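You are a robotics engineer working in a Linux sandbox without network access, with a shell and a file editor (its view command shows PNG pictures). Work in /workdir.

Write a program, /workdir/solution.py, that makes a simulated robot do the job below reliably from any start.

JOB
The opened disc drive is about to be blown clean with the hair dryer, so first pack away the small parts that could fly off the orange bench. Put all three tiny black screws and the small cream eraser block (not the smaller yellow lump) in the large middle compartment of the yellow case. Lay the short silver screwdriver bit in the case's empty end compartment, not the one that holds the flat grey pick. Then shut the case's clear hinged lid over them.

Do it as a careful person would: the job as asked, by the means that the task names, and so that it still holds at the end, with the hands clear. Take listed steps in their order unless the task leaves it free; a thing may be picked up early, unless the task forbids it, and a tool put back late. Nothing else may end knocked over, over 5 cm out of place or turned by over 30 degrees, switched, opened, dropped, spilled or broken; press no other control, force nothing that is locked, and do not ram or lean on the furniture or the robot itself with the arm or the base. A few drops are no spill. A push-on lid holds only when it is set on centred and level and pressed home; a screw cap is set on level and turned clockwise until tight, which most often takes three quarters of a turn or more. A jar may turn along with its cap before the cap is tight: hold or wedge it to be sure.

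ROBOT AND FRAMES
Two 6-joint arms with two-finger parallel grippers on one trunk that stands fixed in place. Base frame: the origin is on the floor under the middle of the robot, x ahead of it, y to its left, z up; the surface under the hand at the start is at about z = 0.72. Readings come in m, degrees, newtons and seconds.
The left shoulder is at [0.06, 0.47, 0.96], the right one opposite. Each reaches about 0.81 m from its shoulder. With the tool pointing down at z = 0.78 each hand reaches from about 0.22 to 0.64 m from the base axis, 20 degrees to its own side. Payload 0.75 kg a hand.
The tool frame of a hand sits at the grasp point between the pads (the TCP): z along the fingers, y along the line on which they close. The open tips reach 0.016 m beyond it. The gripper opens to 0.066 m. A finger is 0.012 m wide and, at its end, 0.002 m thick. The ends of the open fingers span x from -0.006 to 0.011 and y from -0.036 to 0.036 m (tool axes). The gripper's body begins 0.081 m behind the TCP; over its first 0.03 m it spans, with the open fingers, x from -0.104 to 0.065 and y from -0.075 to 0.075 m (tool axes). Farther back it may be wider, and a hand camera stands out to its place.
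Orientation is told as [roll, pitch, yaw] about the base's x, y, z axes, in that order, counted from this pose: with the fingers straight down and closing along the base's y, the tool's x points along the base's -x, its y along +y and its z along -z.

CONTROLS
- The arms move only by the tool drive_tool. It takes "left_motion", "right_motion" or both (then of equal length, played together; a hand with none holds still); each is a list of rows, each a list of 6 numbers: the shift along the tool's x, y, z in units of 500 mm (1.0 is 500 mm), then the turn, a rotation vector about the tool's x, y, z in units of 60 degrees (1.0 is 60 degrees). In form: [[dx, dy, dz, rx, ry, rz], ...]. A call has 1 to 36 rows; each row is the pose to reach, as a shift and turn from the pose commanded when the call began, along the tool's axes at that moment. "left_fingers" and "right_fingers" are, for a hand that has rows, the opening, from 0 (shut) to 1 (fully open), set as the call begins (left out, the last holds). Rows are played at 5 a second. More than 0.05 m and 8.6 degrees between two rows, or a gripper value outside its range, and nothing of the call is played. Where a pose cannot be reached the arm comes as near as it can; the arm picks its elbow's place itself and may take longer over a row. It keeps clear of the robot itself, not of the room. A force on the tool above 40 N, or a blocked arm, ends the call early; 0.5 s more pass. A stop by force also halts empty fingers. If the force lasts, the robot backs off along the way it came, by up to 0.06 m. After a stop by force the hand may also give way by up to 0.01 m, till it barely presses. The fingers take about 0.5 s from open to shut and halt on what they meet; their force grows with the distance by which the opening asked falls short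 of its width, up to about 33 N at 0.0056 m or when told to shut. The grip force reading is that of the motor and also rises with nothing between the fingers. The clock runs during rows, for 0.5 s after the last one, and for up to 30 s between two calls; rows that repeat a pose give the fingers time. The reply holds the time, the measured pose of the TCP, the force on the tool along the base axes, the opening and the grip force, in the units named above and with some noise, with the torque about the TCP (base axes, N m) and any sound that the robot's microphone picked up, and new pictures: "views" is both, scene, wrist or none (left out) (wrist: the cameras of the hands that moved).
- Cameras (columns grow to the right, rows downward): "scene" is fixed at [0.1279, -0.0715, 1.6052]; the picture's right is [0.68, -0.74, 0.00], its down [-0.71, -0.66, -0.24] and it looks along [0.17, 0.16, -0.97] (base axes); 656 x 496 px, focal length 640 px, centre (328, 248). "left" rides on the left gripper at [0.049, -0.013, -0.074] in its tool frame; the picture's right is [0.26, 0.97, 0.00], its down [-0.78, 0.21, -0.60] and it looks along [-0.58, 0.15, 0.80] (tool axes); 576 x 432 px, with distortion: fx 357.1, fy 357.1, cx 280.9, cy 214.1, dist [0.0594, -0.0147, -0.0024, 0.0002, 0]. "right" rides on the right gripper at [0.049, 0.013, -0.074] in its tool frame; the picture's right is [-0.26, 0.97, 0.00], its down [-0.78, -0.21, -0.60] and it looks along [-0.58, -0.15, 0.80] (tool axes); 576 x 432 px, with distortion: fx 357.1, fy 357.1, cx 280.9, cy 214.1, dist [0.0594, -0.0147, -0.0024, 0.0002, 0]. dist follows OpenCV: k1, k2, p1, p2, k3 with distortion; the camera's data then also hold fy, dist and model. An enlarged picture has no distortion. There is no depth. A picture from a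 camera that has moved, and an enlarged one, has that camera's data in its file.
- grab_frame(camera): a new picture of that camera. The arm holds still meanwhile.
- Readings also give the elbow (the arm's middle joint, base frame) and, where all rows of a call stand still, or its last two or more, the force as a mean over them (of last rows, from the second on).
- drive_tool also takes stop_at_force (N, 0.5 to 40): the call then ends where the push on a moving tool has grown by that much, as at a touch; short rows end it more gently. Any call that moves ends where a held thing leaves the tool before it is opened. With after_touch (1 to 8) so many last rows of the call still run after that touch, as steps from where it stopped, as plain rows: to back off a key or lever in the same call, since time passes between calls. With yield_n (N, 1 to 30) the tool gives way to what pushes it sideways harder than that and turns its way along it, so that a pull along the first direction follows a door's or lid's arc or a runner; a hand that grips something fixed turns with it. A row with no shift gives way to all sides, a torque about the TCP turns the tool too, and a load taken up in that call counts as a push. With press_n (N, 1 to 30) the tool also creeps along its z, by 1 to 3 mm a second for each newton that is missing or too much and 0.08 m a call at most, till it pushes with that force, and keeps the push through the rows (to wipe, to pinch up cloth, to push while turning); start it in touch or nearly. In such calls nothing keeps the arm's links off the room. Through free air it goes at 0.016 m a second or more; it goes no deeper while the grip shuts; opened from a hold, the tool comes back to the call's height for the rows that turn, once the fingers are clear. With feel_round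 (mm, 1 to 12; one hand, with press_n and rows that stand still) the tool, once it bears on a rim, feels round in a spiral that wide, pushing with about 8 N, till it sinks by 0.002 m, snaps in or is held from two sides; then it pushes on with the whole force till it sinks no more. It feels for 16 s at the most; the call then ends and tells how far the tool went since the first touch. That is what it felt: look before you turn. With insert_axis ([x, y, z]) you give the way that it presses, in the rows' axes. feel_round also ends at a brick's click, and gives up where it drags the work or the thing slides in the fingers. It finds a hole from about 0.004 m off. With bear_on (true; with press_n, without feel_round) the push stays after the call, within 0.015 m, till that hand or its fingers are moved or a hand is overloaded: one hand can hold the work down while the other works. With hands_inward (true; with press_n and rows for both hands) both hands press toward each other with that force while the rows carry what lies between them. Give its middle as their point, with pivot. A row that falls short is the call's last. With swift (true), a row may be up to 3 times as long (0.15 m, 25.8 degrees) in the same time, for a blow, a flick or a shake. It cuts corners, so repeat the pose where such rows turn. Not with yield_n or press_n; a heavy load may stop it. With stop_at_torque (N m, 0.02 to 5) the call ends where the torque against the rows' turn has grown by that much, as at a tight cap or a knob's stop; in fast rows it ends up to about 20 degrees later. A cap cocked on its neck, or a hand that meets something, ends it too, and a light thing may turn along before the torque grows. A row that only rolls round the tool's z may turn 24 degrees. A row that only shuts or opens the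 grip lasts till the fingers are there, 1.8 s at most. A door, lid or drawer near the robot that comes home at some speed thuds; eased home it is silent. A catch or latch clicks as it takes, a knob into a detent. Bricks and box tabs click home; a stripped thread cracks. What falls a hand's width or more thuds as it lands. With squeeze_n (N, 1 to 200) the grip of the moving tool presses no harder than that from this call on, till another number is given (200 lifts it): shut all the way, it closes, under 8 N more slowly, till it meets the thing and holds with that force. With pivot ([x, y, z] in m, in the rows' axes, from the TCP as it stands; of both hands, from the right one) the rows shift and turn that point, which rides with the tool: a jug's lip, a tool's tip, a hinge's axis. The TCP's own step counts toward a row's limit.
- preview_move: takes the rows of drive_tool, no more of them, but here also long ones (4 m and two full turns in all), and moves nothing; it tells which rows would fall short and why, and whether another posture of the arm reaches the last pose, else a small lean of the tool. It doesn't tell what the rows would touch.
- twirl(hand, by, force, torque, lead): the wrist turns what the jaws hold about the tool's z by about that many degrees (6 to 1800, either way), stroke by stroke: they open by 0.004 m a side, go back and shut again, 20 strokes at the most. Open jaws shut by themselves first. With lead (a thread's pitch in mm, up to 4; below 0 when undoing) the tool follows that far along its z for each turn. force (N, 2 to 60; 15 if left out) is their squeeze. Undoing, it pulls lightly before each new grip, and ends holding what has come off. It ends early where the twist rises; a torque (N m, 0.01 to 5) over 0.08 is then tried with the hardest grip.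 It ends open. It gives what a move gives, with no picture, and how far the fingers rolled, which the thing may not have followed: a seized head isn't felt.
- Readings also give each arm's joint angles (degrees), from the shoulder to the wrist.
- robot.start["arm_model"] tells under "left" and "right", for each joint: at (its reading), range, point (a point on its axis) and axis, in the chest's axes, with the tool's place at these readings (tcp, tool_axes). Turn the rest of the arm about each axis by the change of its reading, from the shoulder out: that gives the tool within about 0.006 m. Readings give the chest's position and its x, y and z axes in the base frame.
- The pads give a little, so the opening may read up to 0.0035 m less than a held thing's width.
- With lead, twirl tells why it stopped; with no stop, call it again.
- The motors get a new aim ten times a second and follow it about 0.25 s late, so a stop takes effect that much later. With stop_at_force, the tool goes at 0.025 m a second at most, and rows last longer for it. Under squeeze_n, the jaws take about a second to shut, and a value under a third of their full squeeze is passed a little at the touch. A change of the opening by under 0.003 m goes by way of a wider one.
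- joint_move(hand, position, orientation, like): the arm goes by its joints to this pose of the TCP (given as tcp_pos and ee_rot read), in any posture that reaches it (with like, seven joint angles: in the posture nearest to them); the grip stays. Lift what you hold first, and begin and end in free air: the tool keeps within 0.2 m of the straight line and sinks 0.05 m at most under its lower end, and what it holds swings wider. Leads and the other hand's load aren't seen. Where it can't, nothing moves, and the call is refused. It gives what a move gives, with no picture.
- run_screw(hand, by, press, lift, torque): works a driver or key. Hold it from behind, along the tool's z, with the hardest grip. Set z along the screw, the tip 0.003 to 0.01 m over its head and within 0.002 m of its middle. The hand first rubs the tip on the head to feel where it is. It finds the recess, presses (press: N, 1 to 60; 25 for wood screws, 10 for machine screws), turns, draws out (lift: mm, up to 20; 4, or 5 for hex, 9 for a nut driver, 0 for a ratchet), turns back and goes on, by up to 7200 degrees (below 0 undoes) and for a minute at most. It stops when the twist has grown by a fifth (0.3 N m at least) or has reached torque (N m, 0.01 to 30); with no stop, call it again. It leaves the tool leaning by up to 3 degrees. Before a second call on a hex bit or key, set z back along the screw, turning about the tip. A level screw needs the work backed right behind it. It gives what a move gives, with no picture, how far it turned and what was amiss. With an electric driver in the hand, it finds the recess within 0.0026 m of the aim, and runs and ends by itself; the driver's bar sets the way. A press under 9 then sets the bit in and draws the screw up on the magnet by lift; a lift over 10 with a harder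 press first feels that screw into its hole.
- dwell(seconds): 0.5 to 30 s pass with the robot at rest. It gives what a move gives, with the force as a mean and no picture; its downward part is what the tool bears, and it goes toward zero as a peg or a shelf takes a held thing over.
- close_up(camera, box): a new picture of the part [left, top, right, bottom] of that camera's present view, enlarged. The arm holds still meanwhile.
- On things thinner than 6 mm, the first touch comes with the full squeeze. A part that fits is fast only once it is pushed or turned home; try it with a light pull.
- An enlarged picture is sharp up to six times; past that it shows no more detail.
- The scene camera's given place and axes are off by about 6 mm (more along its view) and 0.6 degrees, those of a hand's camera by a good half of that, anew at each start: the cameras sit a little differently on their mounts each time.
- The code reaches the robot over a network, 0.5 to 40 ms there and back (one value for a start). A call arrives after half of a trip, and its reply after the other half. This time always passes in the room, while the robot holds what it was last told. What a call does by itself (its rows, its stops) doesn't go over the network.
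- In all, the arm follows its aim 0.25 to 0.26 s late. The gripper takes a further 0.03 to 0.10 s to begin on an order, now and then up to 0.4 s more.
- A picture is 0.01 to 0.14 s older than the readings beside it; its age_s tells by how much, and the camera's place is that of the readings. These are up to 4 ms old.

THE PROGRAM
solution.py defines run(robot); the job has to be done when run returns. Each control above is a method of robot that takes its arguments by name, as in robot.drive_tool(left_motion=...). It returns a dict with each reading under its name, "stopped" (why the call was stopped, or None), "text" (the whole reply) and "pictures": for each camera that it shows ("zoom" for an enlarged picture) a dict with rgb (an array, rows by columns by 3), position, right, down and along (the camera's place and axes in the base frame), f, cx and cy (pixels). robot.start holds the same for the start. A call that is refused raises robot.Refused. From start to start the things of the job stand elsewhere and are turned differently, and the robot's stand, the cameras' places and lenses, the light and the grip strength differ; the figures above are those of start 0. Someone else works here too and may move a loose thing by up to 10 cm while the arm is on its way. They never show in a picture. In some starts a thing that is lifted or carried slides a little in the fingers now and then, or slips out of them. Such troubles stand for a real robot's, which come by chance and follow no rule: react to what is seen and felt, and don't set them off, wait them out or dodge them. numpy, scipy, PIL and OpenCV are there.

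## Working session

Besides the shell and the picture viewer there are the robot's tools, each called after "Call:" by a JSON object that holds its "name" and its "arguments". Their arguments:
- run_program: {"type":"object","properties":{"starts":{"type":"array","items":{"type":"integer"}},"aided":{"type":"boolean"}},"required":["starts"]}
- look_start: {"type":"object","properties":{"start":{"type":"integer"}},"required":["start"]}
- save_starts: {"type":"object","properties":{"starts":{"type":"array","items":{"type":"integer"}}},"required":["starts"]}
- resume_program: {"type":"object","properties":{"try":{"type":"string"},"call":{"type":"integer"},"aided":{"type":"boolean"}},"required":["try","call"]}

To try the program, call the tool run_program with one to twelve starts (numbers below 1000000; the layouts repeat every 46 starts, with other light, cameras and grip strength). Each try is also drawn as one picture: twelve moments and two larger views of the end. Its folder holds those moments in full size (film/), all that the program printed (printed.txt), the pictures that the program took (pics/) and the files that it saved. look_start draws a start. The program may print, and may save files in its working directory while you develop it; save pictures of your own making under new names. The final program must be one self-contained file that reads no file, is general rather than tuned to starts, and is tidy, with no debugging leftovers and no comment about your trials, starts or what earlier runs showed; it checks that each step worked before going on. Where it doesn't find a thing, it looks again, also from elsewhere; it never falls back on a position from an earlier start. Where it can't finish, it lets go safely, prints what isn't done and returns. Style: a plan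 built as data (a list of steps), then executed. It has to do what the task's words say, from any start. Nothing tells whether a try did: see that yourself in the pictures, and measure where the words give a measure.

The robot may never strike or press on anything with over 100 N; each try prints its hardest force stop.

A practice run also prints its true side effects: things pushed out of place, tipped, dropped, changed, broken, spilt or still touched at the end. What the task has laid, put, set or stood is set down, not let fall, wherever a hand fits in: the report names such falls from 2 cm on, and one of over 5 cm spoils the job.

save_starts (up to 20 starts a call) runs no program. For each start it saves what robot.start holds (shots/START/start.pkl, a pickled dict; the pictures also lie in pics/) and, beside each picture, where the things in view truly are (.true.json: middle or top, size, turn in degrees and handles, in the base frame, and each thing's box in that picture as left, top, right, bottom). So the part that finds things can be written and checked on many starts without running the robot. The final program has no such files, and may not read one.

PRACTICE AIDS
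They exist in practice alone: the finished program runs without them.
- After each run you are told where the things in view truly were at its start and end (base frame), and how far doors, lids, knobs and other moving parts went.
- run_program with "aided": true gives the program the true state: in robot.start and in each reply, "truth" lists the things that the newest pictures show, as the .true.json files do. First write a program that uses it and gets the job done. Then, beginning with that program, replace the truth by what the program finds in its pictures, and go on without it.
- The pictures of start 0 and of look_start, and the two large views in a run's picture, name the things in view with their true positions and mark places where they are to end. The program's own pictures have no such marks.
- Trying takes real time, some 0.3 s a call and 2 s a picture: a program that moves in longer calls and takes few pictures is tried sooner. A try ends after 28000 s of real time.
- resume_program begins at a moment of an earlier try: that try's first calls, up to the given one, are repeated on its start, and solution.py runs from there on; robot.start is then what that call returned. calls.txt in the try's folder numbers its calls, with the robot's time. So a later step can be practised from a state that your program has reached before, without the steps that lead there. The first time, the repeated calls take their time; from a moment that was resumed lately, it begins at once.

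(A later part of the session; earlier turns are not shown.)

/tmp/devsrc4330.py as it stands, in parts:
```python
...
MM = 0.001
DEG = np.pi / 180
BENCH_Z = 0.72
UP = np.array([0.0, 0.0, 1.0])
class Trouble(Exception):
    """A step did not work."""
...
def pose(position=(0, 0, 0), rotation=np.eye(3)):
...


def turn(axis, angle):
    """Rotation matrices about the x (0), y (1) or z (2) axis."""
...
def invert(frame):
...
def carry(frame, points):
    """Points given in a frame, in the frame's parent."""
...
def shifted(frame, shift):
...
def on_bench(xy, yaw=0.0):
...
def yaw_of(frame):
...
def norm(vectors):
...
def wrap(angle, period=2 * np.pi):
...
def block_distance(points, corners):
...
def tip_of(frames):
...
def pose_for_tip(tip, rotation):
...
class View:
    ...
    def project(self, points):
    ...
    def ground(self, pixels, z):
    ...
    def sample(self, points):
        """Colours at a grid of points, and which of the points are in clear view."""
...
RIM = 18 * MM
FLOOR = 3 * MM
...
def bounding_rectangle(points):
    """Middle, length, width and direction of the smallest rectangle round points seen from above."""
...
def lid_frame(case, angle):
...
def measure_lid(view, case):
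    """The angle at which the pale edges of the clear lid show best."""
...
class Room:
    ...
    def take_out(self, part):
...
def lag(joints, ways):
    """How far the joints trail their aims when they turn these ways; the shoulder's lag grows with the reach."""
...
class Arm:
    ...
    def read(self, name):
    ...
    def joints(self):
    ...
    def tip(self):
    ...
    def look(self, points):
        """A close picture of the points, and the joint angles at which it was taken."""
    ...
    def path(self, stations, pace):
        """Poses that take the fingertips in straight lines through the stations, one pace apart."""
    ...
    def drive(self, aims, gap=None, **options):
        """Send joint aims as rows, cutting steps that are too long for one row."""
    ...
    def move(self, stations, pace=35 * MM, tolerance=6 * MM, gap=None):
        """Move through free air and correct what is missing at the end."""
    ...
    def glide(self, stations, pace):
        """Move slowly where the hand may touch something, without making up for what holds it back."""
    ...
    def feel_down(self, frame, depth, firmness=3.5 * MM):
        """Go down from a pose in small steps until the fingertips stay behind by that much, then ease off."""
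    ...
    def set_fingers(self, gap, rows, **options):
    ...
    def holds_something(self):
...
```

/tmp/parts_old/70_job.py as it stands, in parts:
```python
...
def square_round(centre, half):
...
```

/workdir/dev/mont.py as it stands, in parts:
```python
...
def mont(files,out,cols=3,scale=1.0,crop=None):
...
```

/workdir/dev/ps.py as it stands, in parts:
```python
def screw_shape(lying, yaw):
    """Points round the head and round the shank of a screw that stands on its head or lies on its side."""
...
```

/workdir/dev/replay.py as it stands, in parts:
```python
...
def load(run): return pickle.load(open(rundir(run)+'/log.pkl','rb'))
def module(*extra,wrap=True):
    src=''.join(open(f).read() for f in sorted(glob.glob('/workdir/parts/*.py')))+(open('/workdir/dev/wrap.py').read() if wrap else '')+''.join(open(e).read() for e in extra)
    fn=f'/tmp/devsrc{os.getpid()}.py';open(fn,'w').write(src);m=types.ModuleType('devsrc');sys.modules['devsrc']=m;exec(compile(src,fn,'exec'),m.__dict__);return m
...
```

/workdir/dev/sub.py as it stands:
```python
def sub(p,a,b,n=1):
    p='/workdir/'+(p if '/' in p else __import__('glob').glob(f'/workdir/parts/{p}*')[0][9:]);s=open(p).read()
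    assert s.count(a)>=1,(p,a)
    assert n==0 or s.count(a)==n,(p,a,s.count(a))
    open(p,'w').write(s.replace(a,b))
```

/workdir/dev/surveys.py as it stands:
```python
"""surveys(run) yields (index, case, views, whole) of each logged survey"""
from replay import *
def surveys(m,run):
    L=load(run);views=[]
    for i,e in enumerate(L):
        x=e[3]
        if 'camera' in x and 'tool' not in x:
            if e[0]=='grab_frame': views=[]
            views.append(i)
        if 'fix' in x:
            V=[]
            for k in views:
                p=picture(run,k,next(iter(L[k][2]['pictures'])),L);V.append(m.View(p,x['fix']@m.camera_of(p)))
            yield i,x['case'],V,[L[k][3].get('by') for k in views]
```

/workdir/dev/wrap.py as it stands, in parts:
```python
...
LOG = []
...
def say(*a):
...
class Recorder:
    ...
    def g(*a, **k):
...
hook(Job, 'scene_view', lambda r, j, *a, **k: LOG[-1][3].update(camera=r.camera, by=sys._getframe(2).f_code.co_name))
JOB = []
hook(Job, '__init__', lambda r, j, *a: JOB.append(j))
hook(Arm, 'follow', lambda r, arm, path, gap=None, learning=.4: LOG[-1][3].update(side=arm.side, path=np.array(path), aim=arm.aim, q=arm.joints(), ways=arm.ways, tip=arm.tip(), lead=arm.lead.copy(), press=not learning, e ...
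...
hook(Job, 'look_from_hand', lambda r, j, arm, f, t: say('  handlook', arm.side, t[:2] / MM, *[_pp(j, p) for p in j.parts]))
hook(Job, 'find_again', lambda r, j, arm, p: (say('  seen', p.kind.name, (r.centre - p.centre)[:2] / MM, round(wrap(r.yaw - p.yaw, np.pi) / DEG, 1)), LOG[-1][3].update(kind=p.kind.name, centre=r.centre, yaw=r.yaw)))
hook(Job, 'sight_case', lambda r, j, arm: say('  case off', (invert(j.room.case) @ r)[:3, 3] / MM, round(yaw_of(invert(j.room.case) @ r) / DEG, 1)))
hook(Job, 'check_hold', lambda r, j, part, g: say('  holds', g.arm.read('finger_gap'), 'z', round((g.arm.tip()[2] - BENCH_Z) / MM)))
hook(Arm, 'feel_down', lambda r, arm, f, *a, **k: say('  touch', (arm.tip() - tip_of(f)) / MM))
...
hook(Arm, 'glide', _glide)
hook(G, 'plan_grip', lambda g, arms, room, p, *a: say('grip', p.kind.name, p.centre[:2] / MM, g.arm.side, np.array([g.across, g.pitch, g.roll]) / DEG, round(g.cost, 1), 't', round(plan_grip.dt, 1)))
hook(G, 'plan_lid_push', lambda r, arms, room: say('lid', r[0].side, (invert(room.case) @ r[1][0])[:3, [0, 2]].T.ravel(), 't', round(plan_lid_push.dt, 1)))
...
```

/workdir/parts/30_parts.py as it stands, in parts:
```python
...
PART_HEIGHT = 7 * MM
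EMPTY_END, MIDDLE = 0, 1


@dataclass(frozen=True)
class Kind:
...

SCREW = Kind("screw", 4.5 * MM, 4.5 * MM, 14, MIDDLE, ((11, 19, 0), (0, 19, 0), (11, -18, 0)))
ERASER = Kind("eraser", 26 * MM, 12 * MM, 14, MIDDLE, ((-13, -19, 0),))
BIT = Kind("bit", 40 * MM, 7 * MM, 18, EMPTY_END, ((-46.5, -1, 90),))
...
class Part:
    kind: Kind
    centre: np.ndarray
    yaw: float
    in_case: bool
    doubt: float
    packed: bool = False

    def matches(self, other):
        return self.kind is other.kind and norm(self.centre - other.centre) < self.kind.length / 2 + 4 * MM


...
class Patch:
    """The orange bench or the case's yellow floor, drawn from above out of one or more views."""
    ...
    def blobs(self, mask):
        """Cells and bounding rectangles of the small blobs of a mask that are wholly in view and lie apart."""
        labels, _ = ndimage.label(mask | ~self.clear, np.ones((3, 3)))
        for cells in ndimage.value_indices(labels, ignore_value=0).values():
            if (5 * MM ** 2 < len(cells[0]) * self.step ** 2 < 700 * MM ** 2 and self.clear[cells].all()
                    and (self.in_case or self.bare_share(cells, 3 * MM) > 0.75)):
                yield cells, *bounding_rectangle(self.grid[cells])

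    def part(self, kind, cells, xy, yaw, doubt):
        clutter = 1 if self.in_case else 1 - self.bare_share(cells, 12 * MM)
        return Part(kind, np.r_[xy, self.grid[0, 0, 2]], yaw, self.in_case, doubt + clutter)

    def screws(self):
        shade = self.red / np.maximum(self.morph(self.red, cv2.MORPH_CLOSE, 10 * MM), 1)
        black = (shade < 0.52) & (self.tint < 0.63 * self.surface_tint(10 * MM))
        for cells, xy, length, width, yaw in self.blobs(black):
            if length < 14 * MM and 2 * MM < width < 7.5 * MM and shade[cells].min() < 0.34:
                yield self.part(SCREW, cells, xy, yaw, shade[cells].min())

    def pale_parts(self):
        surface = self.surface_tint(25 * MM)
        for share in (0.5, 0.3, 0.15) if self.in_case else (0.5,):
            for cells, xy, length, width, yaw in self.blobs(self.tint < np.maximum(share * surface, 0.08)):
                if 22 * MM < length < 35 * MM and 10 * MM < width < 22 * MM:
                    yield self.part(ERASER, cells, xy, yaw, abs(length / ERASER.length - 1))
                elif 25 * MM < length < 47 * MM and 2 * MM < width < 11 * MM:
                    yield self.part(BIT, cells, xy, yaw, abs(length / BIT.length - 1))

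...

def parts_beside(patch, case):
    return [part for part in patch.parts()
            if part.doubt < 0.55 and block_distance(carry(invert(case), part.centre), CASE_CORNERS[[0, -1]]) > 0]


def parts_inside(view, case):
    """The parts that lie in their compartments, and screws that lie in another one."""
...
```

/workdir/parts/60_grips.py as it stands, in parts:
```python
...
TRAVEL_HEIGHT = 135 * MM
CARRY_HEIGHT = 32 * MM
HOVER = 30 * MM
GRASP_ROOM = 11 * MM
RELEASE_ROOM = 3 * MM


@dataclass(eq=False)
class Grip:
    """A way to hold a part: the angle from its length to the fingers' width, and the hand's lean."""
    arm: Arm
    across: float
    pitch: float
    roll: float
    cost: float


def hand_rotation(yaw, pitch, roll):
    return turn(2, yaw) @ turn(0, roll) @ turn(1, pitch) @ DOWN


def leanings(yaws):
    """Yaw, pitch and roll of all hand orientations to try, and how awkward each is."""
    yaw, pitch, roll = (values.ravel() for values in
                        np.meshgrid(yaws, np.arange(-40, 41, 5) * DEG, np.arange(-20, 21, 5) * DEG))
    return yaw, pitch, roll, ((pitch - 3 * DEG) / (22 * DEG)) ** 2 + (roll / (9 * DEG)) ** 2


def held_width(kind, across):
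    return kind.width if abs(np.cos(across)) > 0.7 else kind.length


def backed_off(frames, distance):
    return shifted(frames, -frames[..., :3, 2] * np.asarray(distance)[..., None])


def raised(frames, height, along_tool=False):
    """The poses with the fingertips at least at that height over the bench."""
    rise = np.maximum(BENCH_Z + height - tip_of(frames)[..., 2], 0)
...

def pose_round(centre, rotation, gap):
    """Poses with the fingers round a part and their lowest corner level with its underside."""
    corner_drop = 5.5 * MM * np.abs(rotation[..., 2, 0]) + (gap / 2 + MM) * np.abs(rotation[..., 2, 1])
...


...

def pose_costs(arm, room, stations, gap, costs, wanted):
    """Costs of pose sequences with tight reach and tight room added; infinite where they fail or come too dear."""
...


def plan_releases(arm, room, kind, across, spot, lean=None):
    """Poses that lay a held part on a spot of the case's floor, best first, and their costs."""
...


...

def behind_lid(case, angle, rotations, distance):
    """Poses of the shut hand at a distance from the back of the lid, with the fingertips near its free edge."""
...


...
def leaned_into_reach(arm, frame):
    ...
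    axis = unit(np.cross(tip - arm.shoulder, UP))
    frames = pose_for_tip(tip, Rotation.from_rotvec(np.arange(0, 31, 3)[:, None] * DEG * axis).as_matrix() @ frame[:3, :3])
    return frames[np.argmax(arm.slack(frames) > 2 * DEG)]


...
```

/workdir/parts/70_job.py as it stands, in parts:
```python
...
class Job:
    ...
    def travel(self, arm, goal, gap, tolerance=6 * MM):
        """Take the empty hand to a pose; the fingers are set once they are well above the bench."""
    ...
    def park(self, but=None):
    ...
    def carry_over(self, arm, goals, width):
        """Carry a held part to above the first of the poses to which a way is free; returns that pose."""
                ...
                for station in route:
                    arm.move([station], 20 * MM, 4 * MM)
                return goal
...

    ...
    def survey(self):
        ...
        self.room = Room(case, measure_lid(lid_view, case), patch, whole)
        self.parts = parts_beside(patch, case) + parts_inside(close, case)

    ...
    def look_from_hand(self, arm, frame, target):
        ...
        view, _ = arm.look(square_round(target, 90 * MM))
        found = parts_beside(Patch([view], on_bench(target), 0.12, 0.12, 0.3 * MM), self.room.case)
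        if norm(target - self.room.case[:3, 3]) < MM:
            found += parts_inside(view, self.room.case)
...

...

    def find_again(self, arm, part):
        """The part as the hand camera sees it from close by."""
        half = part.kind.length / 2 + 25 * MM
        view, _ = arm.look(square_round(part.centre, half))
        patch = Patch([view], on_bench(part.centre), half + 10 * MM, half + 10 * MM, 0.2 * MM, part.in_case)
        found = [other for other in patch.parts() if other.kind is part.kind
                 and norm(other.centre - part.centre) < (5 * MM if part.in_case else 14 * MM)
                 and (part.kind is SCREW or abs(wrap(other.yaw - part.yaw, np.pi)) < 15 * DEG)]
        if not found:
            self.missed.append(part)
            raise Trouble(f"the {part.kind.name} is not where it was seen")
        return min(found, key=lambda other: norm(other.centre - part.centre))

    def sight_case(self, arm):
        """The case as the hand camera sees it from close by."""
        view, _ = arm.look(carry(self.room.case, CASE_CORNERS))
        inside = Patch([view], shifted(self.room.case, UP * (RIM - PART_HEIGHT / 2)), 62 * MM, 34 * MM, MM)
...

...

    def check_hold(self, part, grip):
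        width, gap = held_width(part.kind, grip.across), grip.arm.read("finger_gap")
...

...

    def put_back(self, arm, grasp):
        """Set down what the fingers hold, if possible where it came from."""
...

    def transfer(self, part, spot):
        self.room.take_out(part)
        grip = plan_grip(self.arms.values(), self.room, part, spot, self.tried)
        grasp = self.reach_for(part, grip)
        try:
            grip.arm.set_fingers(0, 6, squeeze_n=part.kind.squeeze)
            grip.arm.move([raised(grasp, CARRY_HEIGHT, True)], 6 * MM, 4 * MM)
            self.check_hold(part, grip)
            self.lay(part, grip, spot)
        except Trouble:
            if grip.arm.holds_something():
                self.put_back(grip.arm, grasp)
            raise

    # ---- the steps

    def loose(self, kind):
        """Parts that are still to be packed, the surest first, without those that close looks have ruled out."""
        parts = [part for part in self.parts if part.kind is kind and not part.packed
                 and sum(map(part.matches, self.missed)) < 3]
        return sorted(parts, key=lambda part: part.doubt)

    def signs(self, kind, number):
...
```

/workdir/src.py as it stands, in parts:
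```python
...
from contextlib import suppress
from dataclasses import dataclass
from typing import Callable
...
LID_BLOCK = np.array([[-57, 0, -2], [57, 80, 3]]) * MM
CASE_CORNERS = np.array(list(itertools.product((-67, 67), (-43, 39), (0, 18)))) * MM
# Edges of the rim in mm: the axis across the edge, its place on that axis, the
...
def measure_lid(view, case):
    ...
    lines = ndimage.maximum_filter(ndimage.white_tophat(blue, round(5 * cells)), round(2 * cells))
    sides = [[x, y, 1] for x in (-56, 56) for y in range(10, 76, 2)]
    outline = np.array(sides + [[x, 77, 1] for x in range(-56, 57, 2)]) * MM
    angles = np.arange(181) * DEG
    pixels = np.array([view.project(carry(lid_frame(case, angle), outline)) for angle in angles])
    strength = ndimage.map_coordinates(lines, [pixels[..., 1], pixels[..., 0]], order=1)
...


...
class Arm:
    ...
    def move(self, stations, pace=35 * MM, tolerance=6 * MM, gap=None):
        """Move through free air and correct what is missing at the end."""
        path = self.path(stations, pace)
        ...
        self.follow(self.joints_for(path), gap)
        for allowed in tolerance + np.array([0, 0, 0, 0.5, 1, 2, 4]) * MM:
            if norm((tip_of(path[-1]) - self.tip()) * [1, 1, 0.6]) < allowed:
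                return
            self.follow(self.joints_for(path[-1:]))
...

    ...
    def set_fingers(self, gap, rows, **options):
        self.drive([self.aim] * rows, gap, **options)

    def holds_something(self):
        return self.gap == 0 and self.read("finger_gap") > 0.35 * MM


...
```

View /workdir/view/a.png

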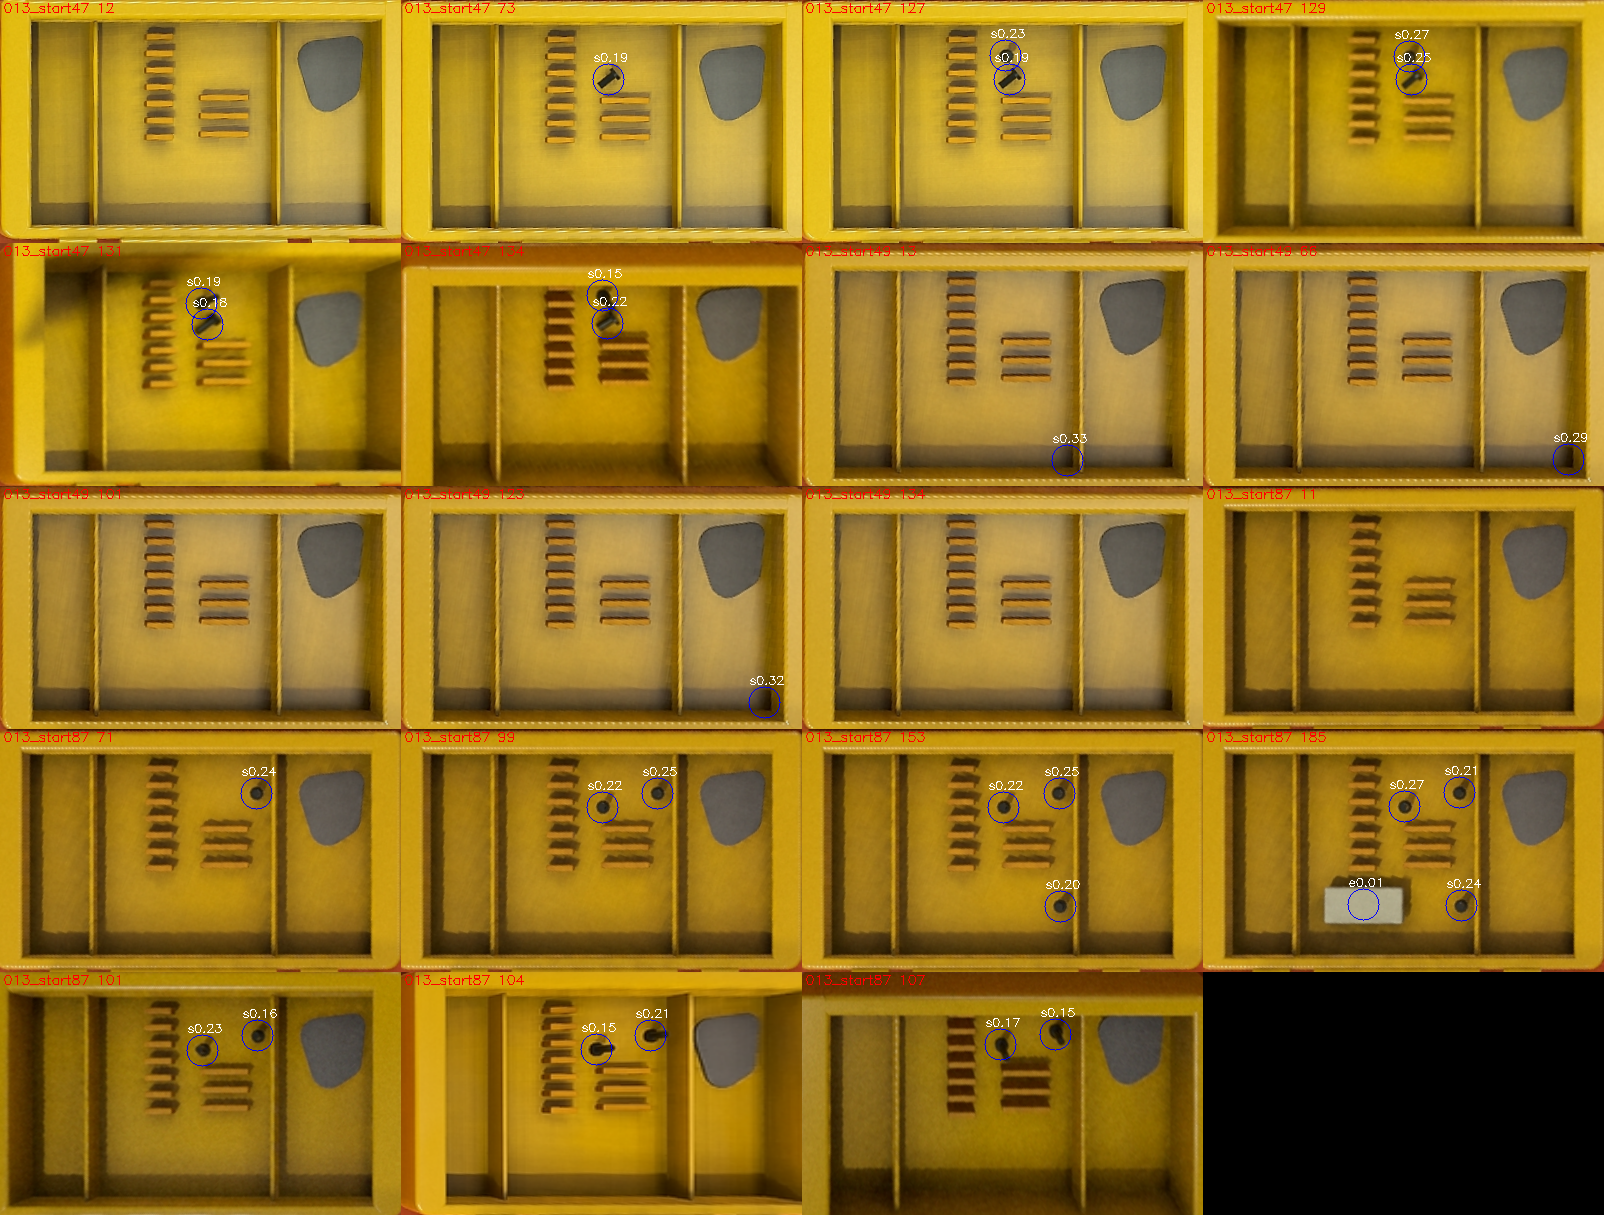

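```bash
cd /workdir && cat > /tmp/ed.py <<'E'
import sys;sys.path.insert(0,'/workdir/dev')
from sub import sub
# ---- case
sub('20','''CASE_CORNERS = np''','''LID_EDGES = np.array([[x, y, 1] for x in (-56, 56) for y in range(10, 76, 2)]
                     + [[x, 77, 1] for x in range(-56, 57, 2)]) * MM
CASE_CORNERS = np''')
sub('20','''    sides = [[x, y, 1] for x in (-56, 56) for y in range(10, 76, 2)]
    outline = np.array(sides + [[x, 77, 1] for x in range(-56, 57, 2)]) * MM
''','')
sub('20','lid_frame(case, angle), outline))','lid_frame(case, angle), LID_EDGES))')
# ---- parts
sub('30','''    doubt: float
    packed: bool = False
''','''    doubt: float
    upright: bool
    packed: bool = False
''')
sub('30','''                yield cells, *bounding_rectangle(self.grid[cells])
''','''                xy, length, width, yaw = bounding_rectangle(self.grid[cells])
                yield cells, xy, length + self.step, width + self.step, yaw
''')
sub('30','self.in_case, doubt + clutter)','self.in_case, doubt + clutter, kind is SCREW)')
sub('30','''            if length < 14 * MM and 2 * MM < width < 7.5 * MM and shade[cells].min() < 0.34:
''','''            if (length < 14 * MM and 1.8 * MM < width < 8 * MM and shade[cells].min() < 0.36
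                    and self.tint[cells].min() < 0.2):
''')
sub('30','''            for cells, xy, length, width, yaw in self.blobs(self.tint < np.maximum(share * surface, 0.08)):
''','''            pale = (self.tint < np.maximum(share * surface, 0.08)) & (surface > 0.1)
            for cells, xy, length, width, yaw in self.blobs(pale):
''')
sub('30','''def parts_beside(patch, case):
    return [part for part in patch.parts()
            if part.doubt < 0.55 and block_distance(carry(invert(case), part.centre), CASE_CORNERS[[0, -1]]) > 0]
''','''def parts_beside(patch, view, case, lid_angle):
    """The parts on the bench; an edge of the clear lid looks like the bit and is left out."""
    edges = view.ground(view.project(carry(lid_frame(case, lid_angle), LID_EDGES)), patch.grid[0, 0, 2])
    return [part for part in patch.parts()
            if part.doubt < 0.75 and block_distance(carry(invert(case), part.centre), CASE_CORNERS[[0, -1]]) > 0
            and not (part.kind is BIT and np.sum(norm(edges - part.centre) < 6 * MM))]
''')
open('/workdir/parts/30_parts.py','a').write('''def screw_shape(upright, yaw):
    """Points round the head and round the shank of a screw that stands on its head or lies on its side."""
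    ring = turn(2, np.arange(0, 360, 30) * DEG)[:, 0]
    shape = np.array([np.vstack([ring * radius + UP * z for z in ends]) for radius, *ends in SCREW_SECTIONS])
    if not upright:
        shape = (shape - UP * 1.5 * MM) @ (turn(2, yaw) @ turn(1, 100 * DEG)).T
    return shape - UP * (shape[..., 2].min() + PART_HEIGHT / 2)


def fit_screw(view, screw):
    """The screw in the posture and at the place in which its outline suits a close view best, and how well."""
    patch = Patch([view], on_bench(screw.centre), 13 * MM, 13 * MM, 0.125 * MM, screw.in_case)
    black = np.clip(1.6 - 2 * patch.tint / np.percentile(patch.tint, 70), 0, 1) * patch.clear
    half, fits = round(9 * MM / patch.step), []
    for upright, yaw in [(True, screw.yaw)] + [(False, yaw) for yaw in np.arange(0, 360, 10) * DEG]:
        outline = np.zeros((2 * half + 1, 2 * half + 1), np.float32)
        for points in view.ground(view.project(screw.centre + screw_shape(upright, yaw)), screw.centre[2]):
            cells = np.rint((points - screw.centre)[:, :2] / patch.step + half).astype(np.int32)
            cv2.fillConvexPoly(outline, cv2.convexHull(cells), 1)
        scores = cv2.matchTemplate(black.astype(np.float32), outline, cv2.TM_CCOEFF_NORMED)
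        _, score, _, (column, row) = cv2.minMaxLoc(scores)
        fits.append((replace(screw, centre=patch.grid[row + half, column + half], yaw=yaw, upright=upright), score))
    return max(fits, key=lambda fit: fit[1] + 0.02 * fit[0].upright)


''')
sub('30','''EMPTY_END, MIDDLE = 0, 1
''','''EMPTY_END, MIDDLE = 0, 1
# The head and the shank of a screw: radius, start and end.
SCREW_SECTIONS = np.array([[2.25, 0, 1.2], [1.15, 1.2, 6.4]]) * MM
''')
sub('30','14, MIDDLE, ((11, 19, 0), (0, 19, 0), (11, -18, 0)))','14, MIDDLE, ((10, 19, 0), (0, 19, 0), (10, -18, 0)))')
sub('10','from dataclasses import dataclass','from dataclasses import dataclass, replace')
# ---- arm
sub('50','''        for allowed in tolerance + np.array([0, 0, 0, 0.5, 1, 2, 4]) * MM:
            if norm((tip_of(path[-1]) - self.tip()) * [1, 1, 0.6]) < allowed:
''','''        for leeway in np.array([0, 0, 0, 0.2, 0.5, 1, 2, 4]) * MM:
            if norm((tip_of(path[-1]) - self.tip()) / (tolerance + leeway)) < 1:
''')
sub('50','"""Move through free air and correct what is missing at the end."""','"""Move through free air and correct what is missing at the end; the tolerance may differ by axis."""')
sub('50','''        self.drive([self.aim] * rows, gap, **options)
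''','''        """Open or shut the fingers with the joints at rest in the middle of their friction."""
        self.ways = np.zeros(6)
        self.drive([self.joints() + self.lead + lag(self.joints(), self.ways)] * rows, gap, **options)
''')
sub('50','> 0.35 * MM','> 0.5 * MM')
# ---- grips
sub('60','''RELEASE_ROOM = 3 * MM
''','''RELEASE_ROOM = 3 * MM
# A standing screw is taken by its shank, this far over the bench: pinched at the rim of its flat head, it shoots off.
SHANK_HOLD = 2.8 * MM
''')
sub('60','''    """A way to hold a part: the angle from its length to the fingers' width, and the hand's lean."""
    arm: Arm
    across: float
    pitch: float
    roll: float
    cost: float
''','''    """A way to hold a part: the angle from its length to the fingers' width, and the hand's lean."""
    arm: Arm
    part: Part
    across: float
    pitch: float
    roll: float

    @property
    def width(self):
        crosswise = self.part.kind is ERASER and abs(np.cos(np.ravel(self.across)[0])) < 0.7
        return self.part.kind.length if crosswise else self.part.kind.width

    @property
    def rotation(self):
        return hand_rotation(self.part.yaw + self.across, self.pitch, self.roll)

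    @property
    def height(self):
        """How far over the part's underside the fingers take it."""
        least = resting_height(self.rotation, self.width + GRASP_ROOM)
        return np.maximum(least + 0.4 * MM, SHANK_HOLD) if self.part.upright else least

    def touching(self):
        """The pose in which the open fingers stand on the bench on both sides of the part."""
        return pose_round(self.part.centre, self.rotation, resting_height(self.rotation, self.width + GRASP_ROOM))

    def holding(self):
        return pose_round(self.part.centre, self.rotation, self.height)
''')
sub('60','''def held_width(kind, across):
    return kind.width if abs(np.cos(across)) > 0.7 else kind.length


''','')
s=open('/workdir/parts/60_grips.py').read()
a=s.index('def pose_round');b=s.index('def pose_costs')
s=s[:a]+'''def bite_offset(rotation):
    """Where along the fingers' ends a part is taken: toward their lower corner."""
    return -5 * MM * rotation[..., 2, 0]


def resting_height(rotation, gap):
    """How far that place lies over the lowest corner of the fingers."""
    return ((5.5 * MM - np.abs(bite_offset(rotation))) * np.abs(rotation[..., 2, 0])
            + (gap / 2 + MM) * np.abs(rotation[..., 2, 1]))


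def pose_round(centre, rotation, height):
    """Poses with the fingers round a part, at a height over its underside."""
    bite = centre + np.multiply.outer(height - PART_HEIGHT / 2, UP)
    return pose_for_tip(bite - rotation[..., 0] * bite_offset(rotation)[..., None], rotation)


'''+s[b:]
a=s.index('def plan_releases');b=s.index('def behind_lid')
s=s[:a]+'''def plan_releases(grip, room, spot):
    """Poses that lay a held part on a spot of the case's floor, best first, and their costs."""
    kind = grip.part.kind
    target = room.case @ pose([spot[0] * MM, spot[1] * MM, FLOOR + PART_HEIGHT / 2], turn(2, spot[2] * DEG))
    turns = np.arange(0, 360, 15 if kind is SCREW else 180) * DEG
    yaw, pitch, roll, costs = leanings(yaw_of(target) + grip.across + turns)
    tilt = np.hypot(pitch - grip.pitch, roll - grip.roll)
    costs = costs + (tilt / ((40 if kind is SCREW else 15) * DEG)) ** 2
    drops = np.arange(2, 14, 1.5)[:, None] * MM
    frames = pose_round(target[:3, 3], hand_rotation(yaw, pitch, roll), grip.height + drops).reshape(-1, 4, 4)
    costs = np.where(drops > np.sin(tilt) * kind.length / 2 + MM, costs + drops / (3 * MM), np.inf).ravel()
    stations = np.array([frames, raised(frames, CARRY_HEIGHT), raised(frames, TRAVEL_HEIGHT)])
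    costs = pose_costs(grip.arm, room, stations, grip.width + RELEASE_ROOM, costs, 2 * MM)
    order = np.argsort(costs)[:np.isfinite(costs).sum()]
    return frames[order], costs[order]


def plan_grip(arms, room, part, spot, tried):
    """The best grip with which one arm can both take the part and lay it on the spot."""
    options = []
    for arm, first in itertools.product(arms, (0, np.pi / 2) if part.kind is ERASER else (0,)):
        *angles, costs = leanings(first + np.arange(0, 360, 15 if part.kind is SCREW else 180) * DEG)
        grips = Grip(arm, part, *angles)
        frames = grips.touching()
        if part.kind is SCREW and not part.upright:
            costs = 2 * costs + 8 * np.sin(grips.across) ** 2
        for frame in tried:
            costs = costs + 3 * (frames[:, :3, 0] @ frame[:3, 0] > 0.7)
        stations = np.array([frames, backed_off(frames, HOVER / 2), raised(frames, TRAVEL_HEIGHT, True)])
        costs = pose_costs(arm, room, stations, grips.width + GRASP_ROOM, costs, 5 * MM)
        costs += first / 3 + 4 * norm(part.centre - arm.shoulder)
        for k in np.argsort(costs)[:1 if part.kind is SCREW else 8]:
            if np.isfinite(costs[k]):
                grip = Grip(arm, part, *(angle[k] for angle in angles))
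                options += [(costs[k] + cost, grip) for cost in plan_releases(grip, room, spot)[1][:1]]
    if not options:
        raise Trouble(f"no arm can take the {part.kind.name} where it lies")
    return min(options, key=lambda option: option[0])[1]


'''+s[b:]
s=s.replace('np.arange(-40, 41, 5) * DEG, np.arange(-20','np.arange(-50, 41, 5) * DEG, np.arange(-20')
s=s.replace('''    frames = pose_for_tip(tip, Rotation.from_rotvec(np.arange(0, 31, 3)[:, None] * DEG * axis).as_matrix() @ frame[:3, :3])
''','''    leans = Rotation.from_rotvec(np.arange(0, 31, 3)[:, None] * DEG * axis).as_matrix()
    frames = pose_for_tip(tip, leans @ frame[:3, :3])
''')
open('/workdir/parts/60_grips.py','w').write(s)
# ---- job
sub('70','''parts_beside(patch, case) + parts_inside''','''parts_beside(patch, whole, case, self.room.lid_angle) + parts_inside''')
sub('70','''        found = parts_beside(Patch([view], on_bench(target), 0.12, 0.12, 0.3 * MM), self.room.case)
''','''        patch = Patch([view], on_bench(target), 0.12, 0.12, 0.3 * MM)
        found = parts_beside(patch, view, self.room.case, self.room.lid_angle)
''')
s=open('/workdir/parts/70_job.py').read()
a=s.index('    def find_again');b=s.index('    def sight_case')
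s=s[:a]+'''    def find_again(self, arm, part):
        """The part as the hand camera sees it from close by."""
        half = part.kind.length / 2 + 25 * MM
        view, _ = arm.look(square_round(part.centre, half))
        patch = Patch([view], on_bench(part.centre), half + 10 * MM, half + 10 * MM, 0.2 * MM, part.in_case)
        for other in sorted(patch.parts(), key=lambda other: norm(other.centre - part.centre)):
            if other.kind is part.kind and norm(other.centre - part.centre) < (5 * MM if part.in_case else 14 * MM):
                if part.kind is SCREW:
                    other, likeness = fit_screw(view, replace(other, yaw=part.yaw))
                else:
                    likeness = np.cos(4 * wrap(other.yaw - part.yaw, np.pi)) * (np.cos(other.yaw - part.yaw) ** 2 > 0.5)
                if likeness > 0.5:
                    return replace(other, yaw=part.yaw + wrap(other.yaw - part.yaw, np.pi))
        raise Trouble(f"the {part.kind.name} is not where it was seen")

'''+s[b:]
a=s.index('    def check_hold');b=s.index('    def put_back')
s=s[:a]+'''    def approach(self, part, spot):
        """Bring an open hand over a part; the grip is chosen anew if it lies otherwise than it seemed from afar."""
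        self.room.take_out(part)
        for _ in range(3):
            grip = plan_grip(self.arms.values(), self.room, part, spot, self.tried)
            self.tried.append(grip.touching())
            self.park(but=grip.arm)
            self.travel(grip.arm, backed_off(grip.touching(), HOVER), grip.width + GRASP_ROOM, 3.5 * MM)
            part = self.find_again(grip.arm, part)
            if part.upright == grip.part.upright and abs(part.yaw - grip.part.yaw) < 15 * DEG:
                return replace(grip, part=part)
            self.tried.pop()
        raise Trouble(f"the views of the {part.kind.name} do not agree")

    def straddle(self, grip):
        """Feel for the surface on both sides of the part and bring the open fingers to the height of the grip."""
        arm, touching = grip.arm, grip.touching()
        arm.move([backed_off(touching, 13 * MM)], 6 * MM, 2.5 * MM)
        arm.move([shifted(touching, UP * 4.5 * MM)], 3 * MM, np.array([1.5, 1.5, 2.5]) * MM)
        arm.feel_down(touching, 6 * MM, 2.5 * MM)
        surface = arm.tip()[2] - tip_of(touching)[2]
        if surface > 4.5 * MM:
            raise Trouble(f"the fingers do not get down beside the {grip.part.kind.name}")
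        holding = shifted(grip.holding(), UP * surface)
        if grip.part.upright:
            arm.move([holding], 3 * MM, np.array([1.3, 1.3, 1.0]) * MM)
        return holding

    def check_hold(self, grip):
        if not grip.arm.holds_something() or not -4.5 * MM < grip.arm.read("finger_gap") - grip.width < 3 * MM:
            raise Trouble(f"the {grip.part.kind.name} is not properly in the fingers")

    def lay(self, grip, spot):
        arm = grip.arm
        release = self.carry_over(arm, plan_releases(grip, self.room, spot)[0][:12], grip.width)
        release = self.sight_case(arm) @ invert(self.room.case) @ release
        arm.move([raised(release, RIM + 5 * MM + grip.height)], 5 * MM, np.array([1.2, 1.2, 2.5]) * MM)
        self.check_hold(grip)
        arm.glide([release], 3 * MM)
        if norm((arm.tip() - tip_of(release))[:2]) > 6 * MM or arm.tip()[2] > BENCH_Z + RIM + 3 * MM:
            raise Trouble(f"the {grip.part.kind.name} does not go into its compartment")
        arm.set_fingers(grip.width + RELEASE_ROOM, 4)
        arm.glide([raised(release, CARRY_HEIGHT)], 4 * MM)

'''+s[b:]
a=s.index('    def transfer');b=s.index('    # ---- the steps')
s=s[:a]+'''    def transfer(self, part, spot):
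        try:
            grip = self.approach(part, spot)
        except Trouble:
            self.missed.append(part)
            raise
        holding = self.straddle(grip)
        try:
            grip.arm.set_fingers(grip.width + 1.5 * MM, 2, squeeze_n=part.kind.squeeze)
            grip.arm.set_fingers(0, 5)
            grip.arm.move([raised(holding, CARRY_HEIGHT, True)], 6 * MM, 5 * MM)
            self.check_hold(grip)
            self.lay(grip, spot)
        except Trouble:
            if grip.arm.holds_something():
                self.put_back(grip.arm, holding)
            raise

'''+s[b:]
s=s.replace('''        """Parts that are still to be packed, the surest first, without those that close looks have ruled out."""
        parts = [part for part in self.parts if part.kind is kind and not part.packed
                 and sum(map(part.matches, self.missed)) < 3]
        return sorted(parts, key=lambda part: part.doubt)
''','''        """Parts that are still to be packed, the surest first, without those that the hands keep missing."""
        misses = {part: sum(map(part.matches, self.missed)) for part in self.parts}
        parts = [part for part in self.parts if part.kind is kind and not part.packed and misses[part] < 3]
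        return sorted(parts, key=lambda part: part.doubt + 0.3 * misses[part])
''')
s=s.replace('arm.move([station], 20 * MM, 4 * MM)','arm.move([station], 20 * MM, 5 * MM)')
open('/workdir/parts/70_job.py','w').write(s)
w=open('/workdir/dev/wrap.py').read()
w=w.replace("lambda r, j, part, g: say('  holds'","lambda r, j, g: say('  holds'").replace(", round(g.cost, 1), 't'",", 't'")
w=w.replace("round(wrap(r.yaw - p.yaw, np.pi) / DEG, 1)), LOG","round(wrap(r.yaw - p.yaw, np.pi) / DEG, 1), 'up' if r.upright else '', round(FS[-1], 2) if p.kind is SCREW else ''), LOG")
w=w.replace("JOB = []\n","JOB = []; FS = []\nhook(G, 'fit_screw', lambda r, *a: FS.append(r[1]))\n")
open('/workdir/dev/wrap.py','w').write(w)
E
python3 /tmp/ed.py; cat > dev/t_sv.py <<'E'
import sys;sys.path.insert(0,'/workdir/dev')
from replay import *
from surveys import surveys
m=module()
for run in sorted(glob.glob('/workdir/runs/'+sys.argv[1])):
    last=None
    for i,case,views,by in surveys(m,run):
        patch=m.Patch(views[3:],m.on_bench(m.WORK_MIDDLE),*m.WORK_HALF,.0005)
        ps=m.parts_beside(patch,views[0],case,m.measure_lid(views[2],case))+m.parts_inside(views[1],case)
        s=[p.kind.name[0]+('+' if p.packed else '?' if p.in_case else '')+'(%d,%d|%.2f)'%(*((m.carry(m.invert(case),p.centre) if p.in_case else p.centre)[:2]*1000),p.doubt) for p in ps]
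        key=[x[:2] for x in s]
        if key!=last: print(os.path.basename(run),i,*s)
        last=key
E
python3 dev/t_sv.py '01[367]*'
```

```text
013_start47 12 s(425,-152|0.28) s(470,-8|0.27) s(336,136|0.22) b(365,-41|0.03) e(546,127|0.20)
013_start47 73 s(425,-152|0.27) s(470,-8|0.27) b(365,-41|0.03) e(546,127|0.20) s+(2,13|1.19)
013_start47 96 s(470,-8|0.28) b(365,-41|0.03) e(546,127|0.20) s+(2,13|1.19)
013_start47 127 b(365,-41|0.03) e(546,127|0.20) s+(2,13|1.19) s+(1,21|1.23)
013_start49 13 s(484,15|0.23) s(309,31|0.23) s(373,135|0.23) b(323,14|0.02) e(298,184|0.05) s+(21,-31|1.33)
013_start49 66 s(484,15|0.22) s(309,31|0.23) s(413,90|0.55) b(323,14|0.02) e(297,184|0.05)
013_start49 90 s(595,17|0.17) s(309,31|0.22) s(413,90|0.55) b(323,14|0.02) b(715,98|0.35) e(298,184|0.05)
013_start49 101 s(595,17|0.16) s(309,31|0.23) s(413,90|0.55) b(323,14|0.02) e(297,184|0.05)
013_start87 11 s(497,-171|0.15) s(323,-23|0.21) s(353,38|0.21) e(392,52|0.05)
013_start87 71 s(323,-22|0.23) s(353,38|0.20) e(392,52|0.05) s+(18,18|1.24)
013_start87 99 s(323,-23|0.23) e(392,52|0.05) s+(0,14|1.22) s+(18,18|1.25)
013_start87 153 e(392,52|0.05) s+(19,-18|1.20) s+(0,14|1.22) s+(18,18|1.25)
013_start87 185 s+(19,-18|1.24) s+(0,14|1.27) s+(18,19|1.21) e+(-13,-18|1.02)
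016_start47 12 s(425,-152|0.28) s(470,-8|0.27) s(336,136|0.22) b(365,-41|0.03) e(546,127|0.20)
016_start49 13 s(484,15|0.23) s(309,31|0.23) s(373,135|0.23) b(323,14|0.02) e(298,184|0.05) s+(21,-31|1.33)
016_start49 202 s(484,15|0.22) s(309,31|0.23) s(384,128|0.29) b(323,14|0.02) e(297,184|0.05)
016_start49 288 s(484,15|0.23) s(384,128|0.29) b(323,14|0.02) e(297,184|0.05)
016_start49 332 s(484,15|0.22) s(384,128|0.30) b(323,14|0.02) b(716,98|0.36) e(297,184|0.05)
016_start49 343 s(484,15|0.23) s(384,128|0.30) b(323,14|0.02) e(297,184|0.05)
016_start49 365 s(484,15|0.23) b(323,14|0.02) b(715,98|0.35) e(297,184|0.05)
016_start49 376 s(484,15|0.23) s(384,128|0.29) b(323,14|0.02) e(298,184|0.05)
016_start49 387 s(484,15|0.23) b(323,14|0.02) e(297,184|0.05)
016_start49 409 s(484,15|0.22) s(384,128|0.29) b(323,14|0.02) e(297,184|0.05)
016_start49 431 s(484,15|0.23) s(384,128|0.29) b(323,14|0.02) e(297,184|0.05) e+(11,28|1.13)
016_start49 442 s(484,15|0.22) s(384,128|0.29) b(323,14|0.02) e(297,184|0.05)
016_start49 453 s(484,15|0.22) b(323,14|0.02) e(297,184|0.05)
016_start49 464 s(484,15|0.22) s(384,128|0.30) b(323,14|0.02) e(297,184|0.05)
017_start0 13 s(283,-142|0.19) s(274,7|0.17) s(312,223|0.18) s(612,294|0.56) b(236,58|0.01) e(306,94|0.04)
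017_start0 149 s(274,7|0.17) s(312,223|0.18) s(612,294|0.58) b(236,58|0.01) e(306,94|0.04) s+(22,-30|1.34)
017_start2 11 s(569,-85|0.13) s(218,44|0.24) s(322,136|0.27) b(366,22|0.01) e(343,153|0.04)
```

```bash
cd /workdir && cat > dev/dbg.py <<'E'
"""dbg.py run:idx:x:y[:half] (x=c for the case) ... rgb, black mask, pale mask"""
import sys;sys.path.insert(0,'/workdir/dev')
from replay import *
from surveys import surveys
from mont import mont
m=module();ims=[];masks=[]
ob=m.Patch.blobs
def blobs(s,mask): masks.append(mask);return ob(s,mask)
m.Patch.blobs=blobs
for a in sys.argv[1:]:
    run,idx,x,y,*h=a.split(':');h=float(h[0])/1000 if h else .04;L=load(run)
    if 'tool' in L[int(idx)][3]: V=[view(m,run,int(idx),L)];W=V;case=L[int(idx)][3]['case']
    else: case,views=[(c,v) for i,c,v,by in surveys(m,run) if i==int(idx)][0];V=views[3:];W=views[1:2]
    p=m.Patch(W,case,.057,.034,.00025,True) if x=='c' else m.Patch(V,m.on_bench((float(x)/1000,float(y)/1000)),h,h,.0005 if len(V)>1 else .0002)
    rgb=np.zeros(p.grid.shape,np.float32)
    for v in (W if x=='c' else V): r,c=v.sample(p.grid);rgb[c]=r[c]
    masks.clear();print(a,[(q.kind.name,(q.centre*1000).round()[:2],round(float(q.doubt),2)) for q in p.parts()])
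    mk=np.stack([masks[0]*255,masks[1]*160,~p.clear*255],-1)
    for im in (rgb[...,::-1],mk): ims.append(cv2.resize(im[::-1].astype(np.uint8),None,fx=390/im.shape[1],fy=390/im.shape[1],interpolation=cv2.INTER_NEAREST))
mont(ims,'/workdir/view/a.png',4,1)
E
python3 dev/dbg.py 013_start87:11:266:24:50 016_start49:365:384:128:20 016_start49:431:c:0 017_start0:149:c:0
```

```text
013_start87:11:266:24:50 []
016_start49:365:384:128:20 []
016_start49:431:c:0 [('bit', array([484.,  60.]), 1.06), ('eraser', array([508.,  88.]), 1.02), ('eraser', array([448., 106.]), 1.13), ('eraser', array([480., 120.]), 1.06)]
017_start0:149:c:0 [('screw', array([ 402., -102.]), 1.34), ('bit', array([ 420., -101.]), 1.37), ('eraser', array([424., -56.]), 1.09)]
```

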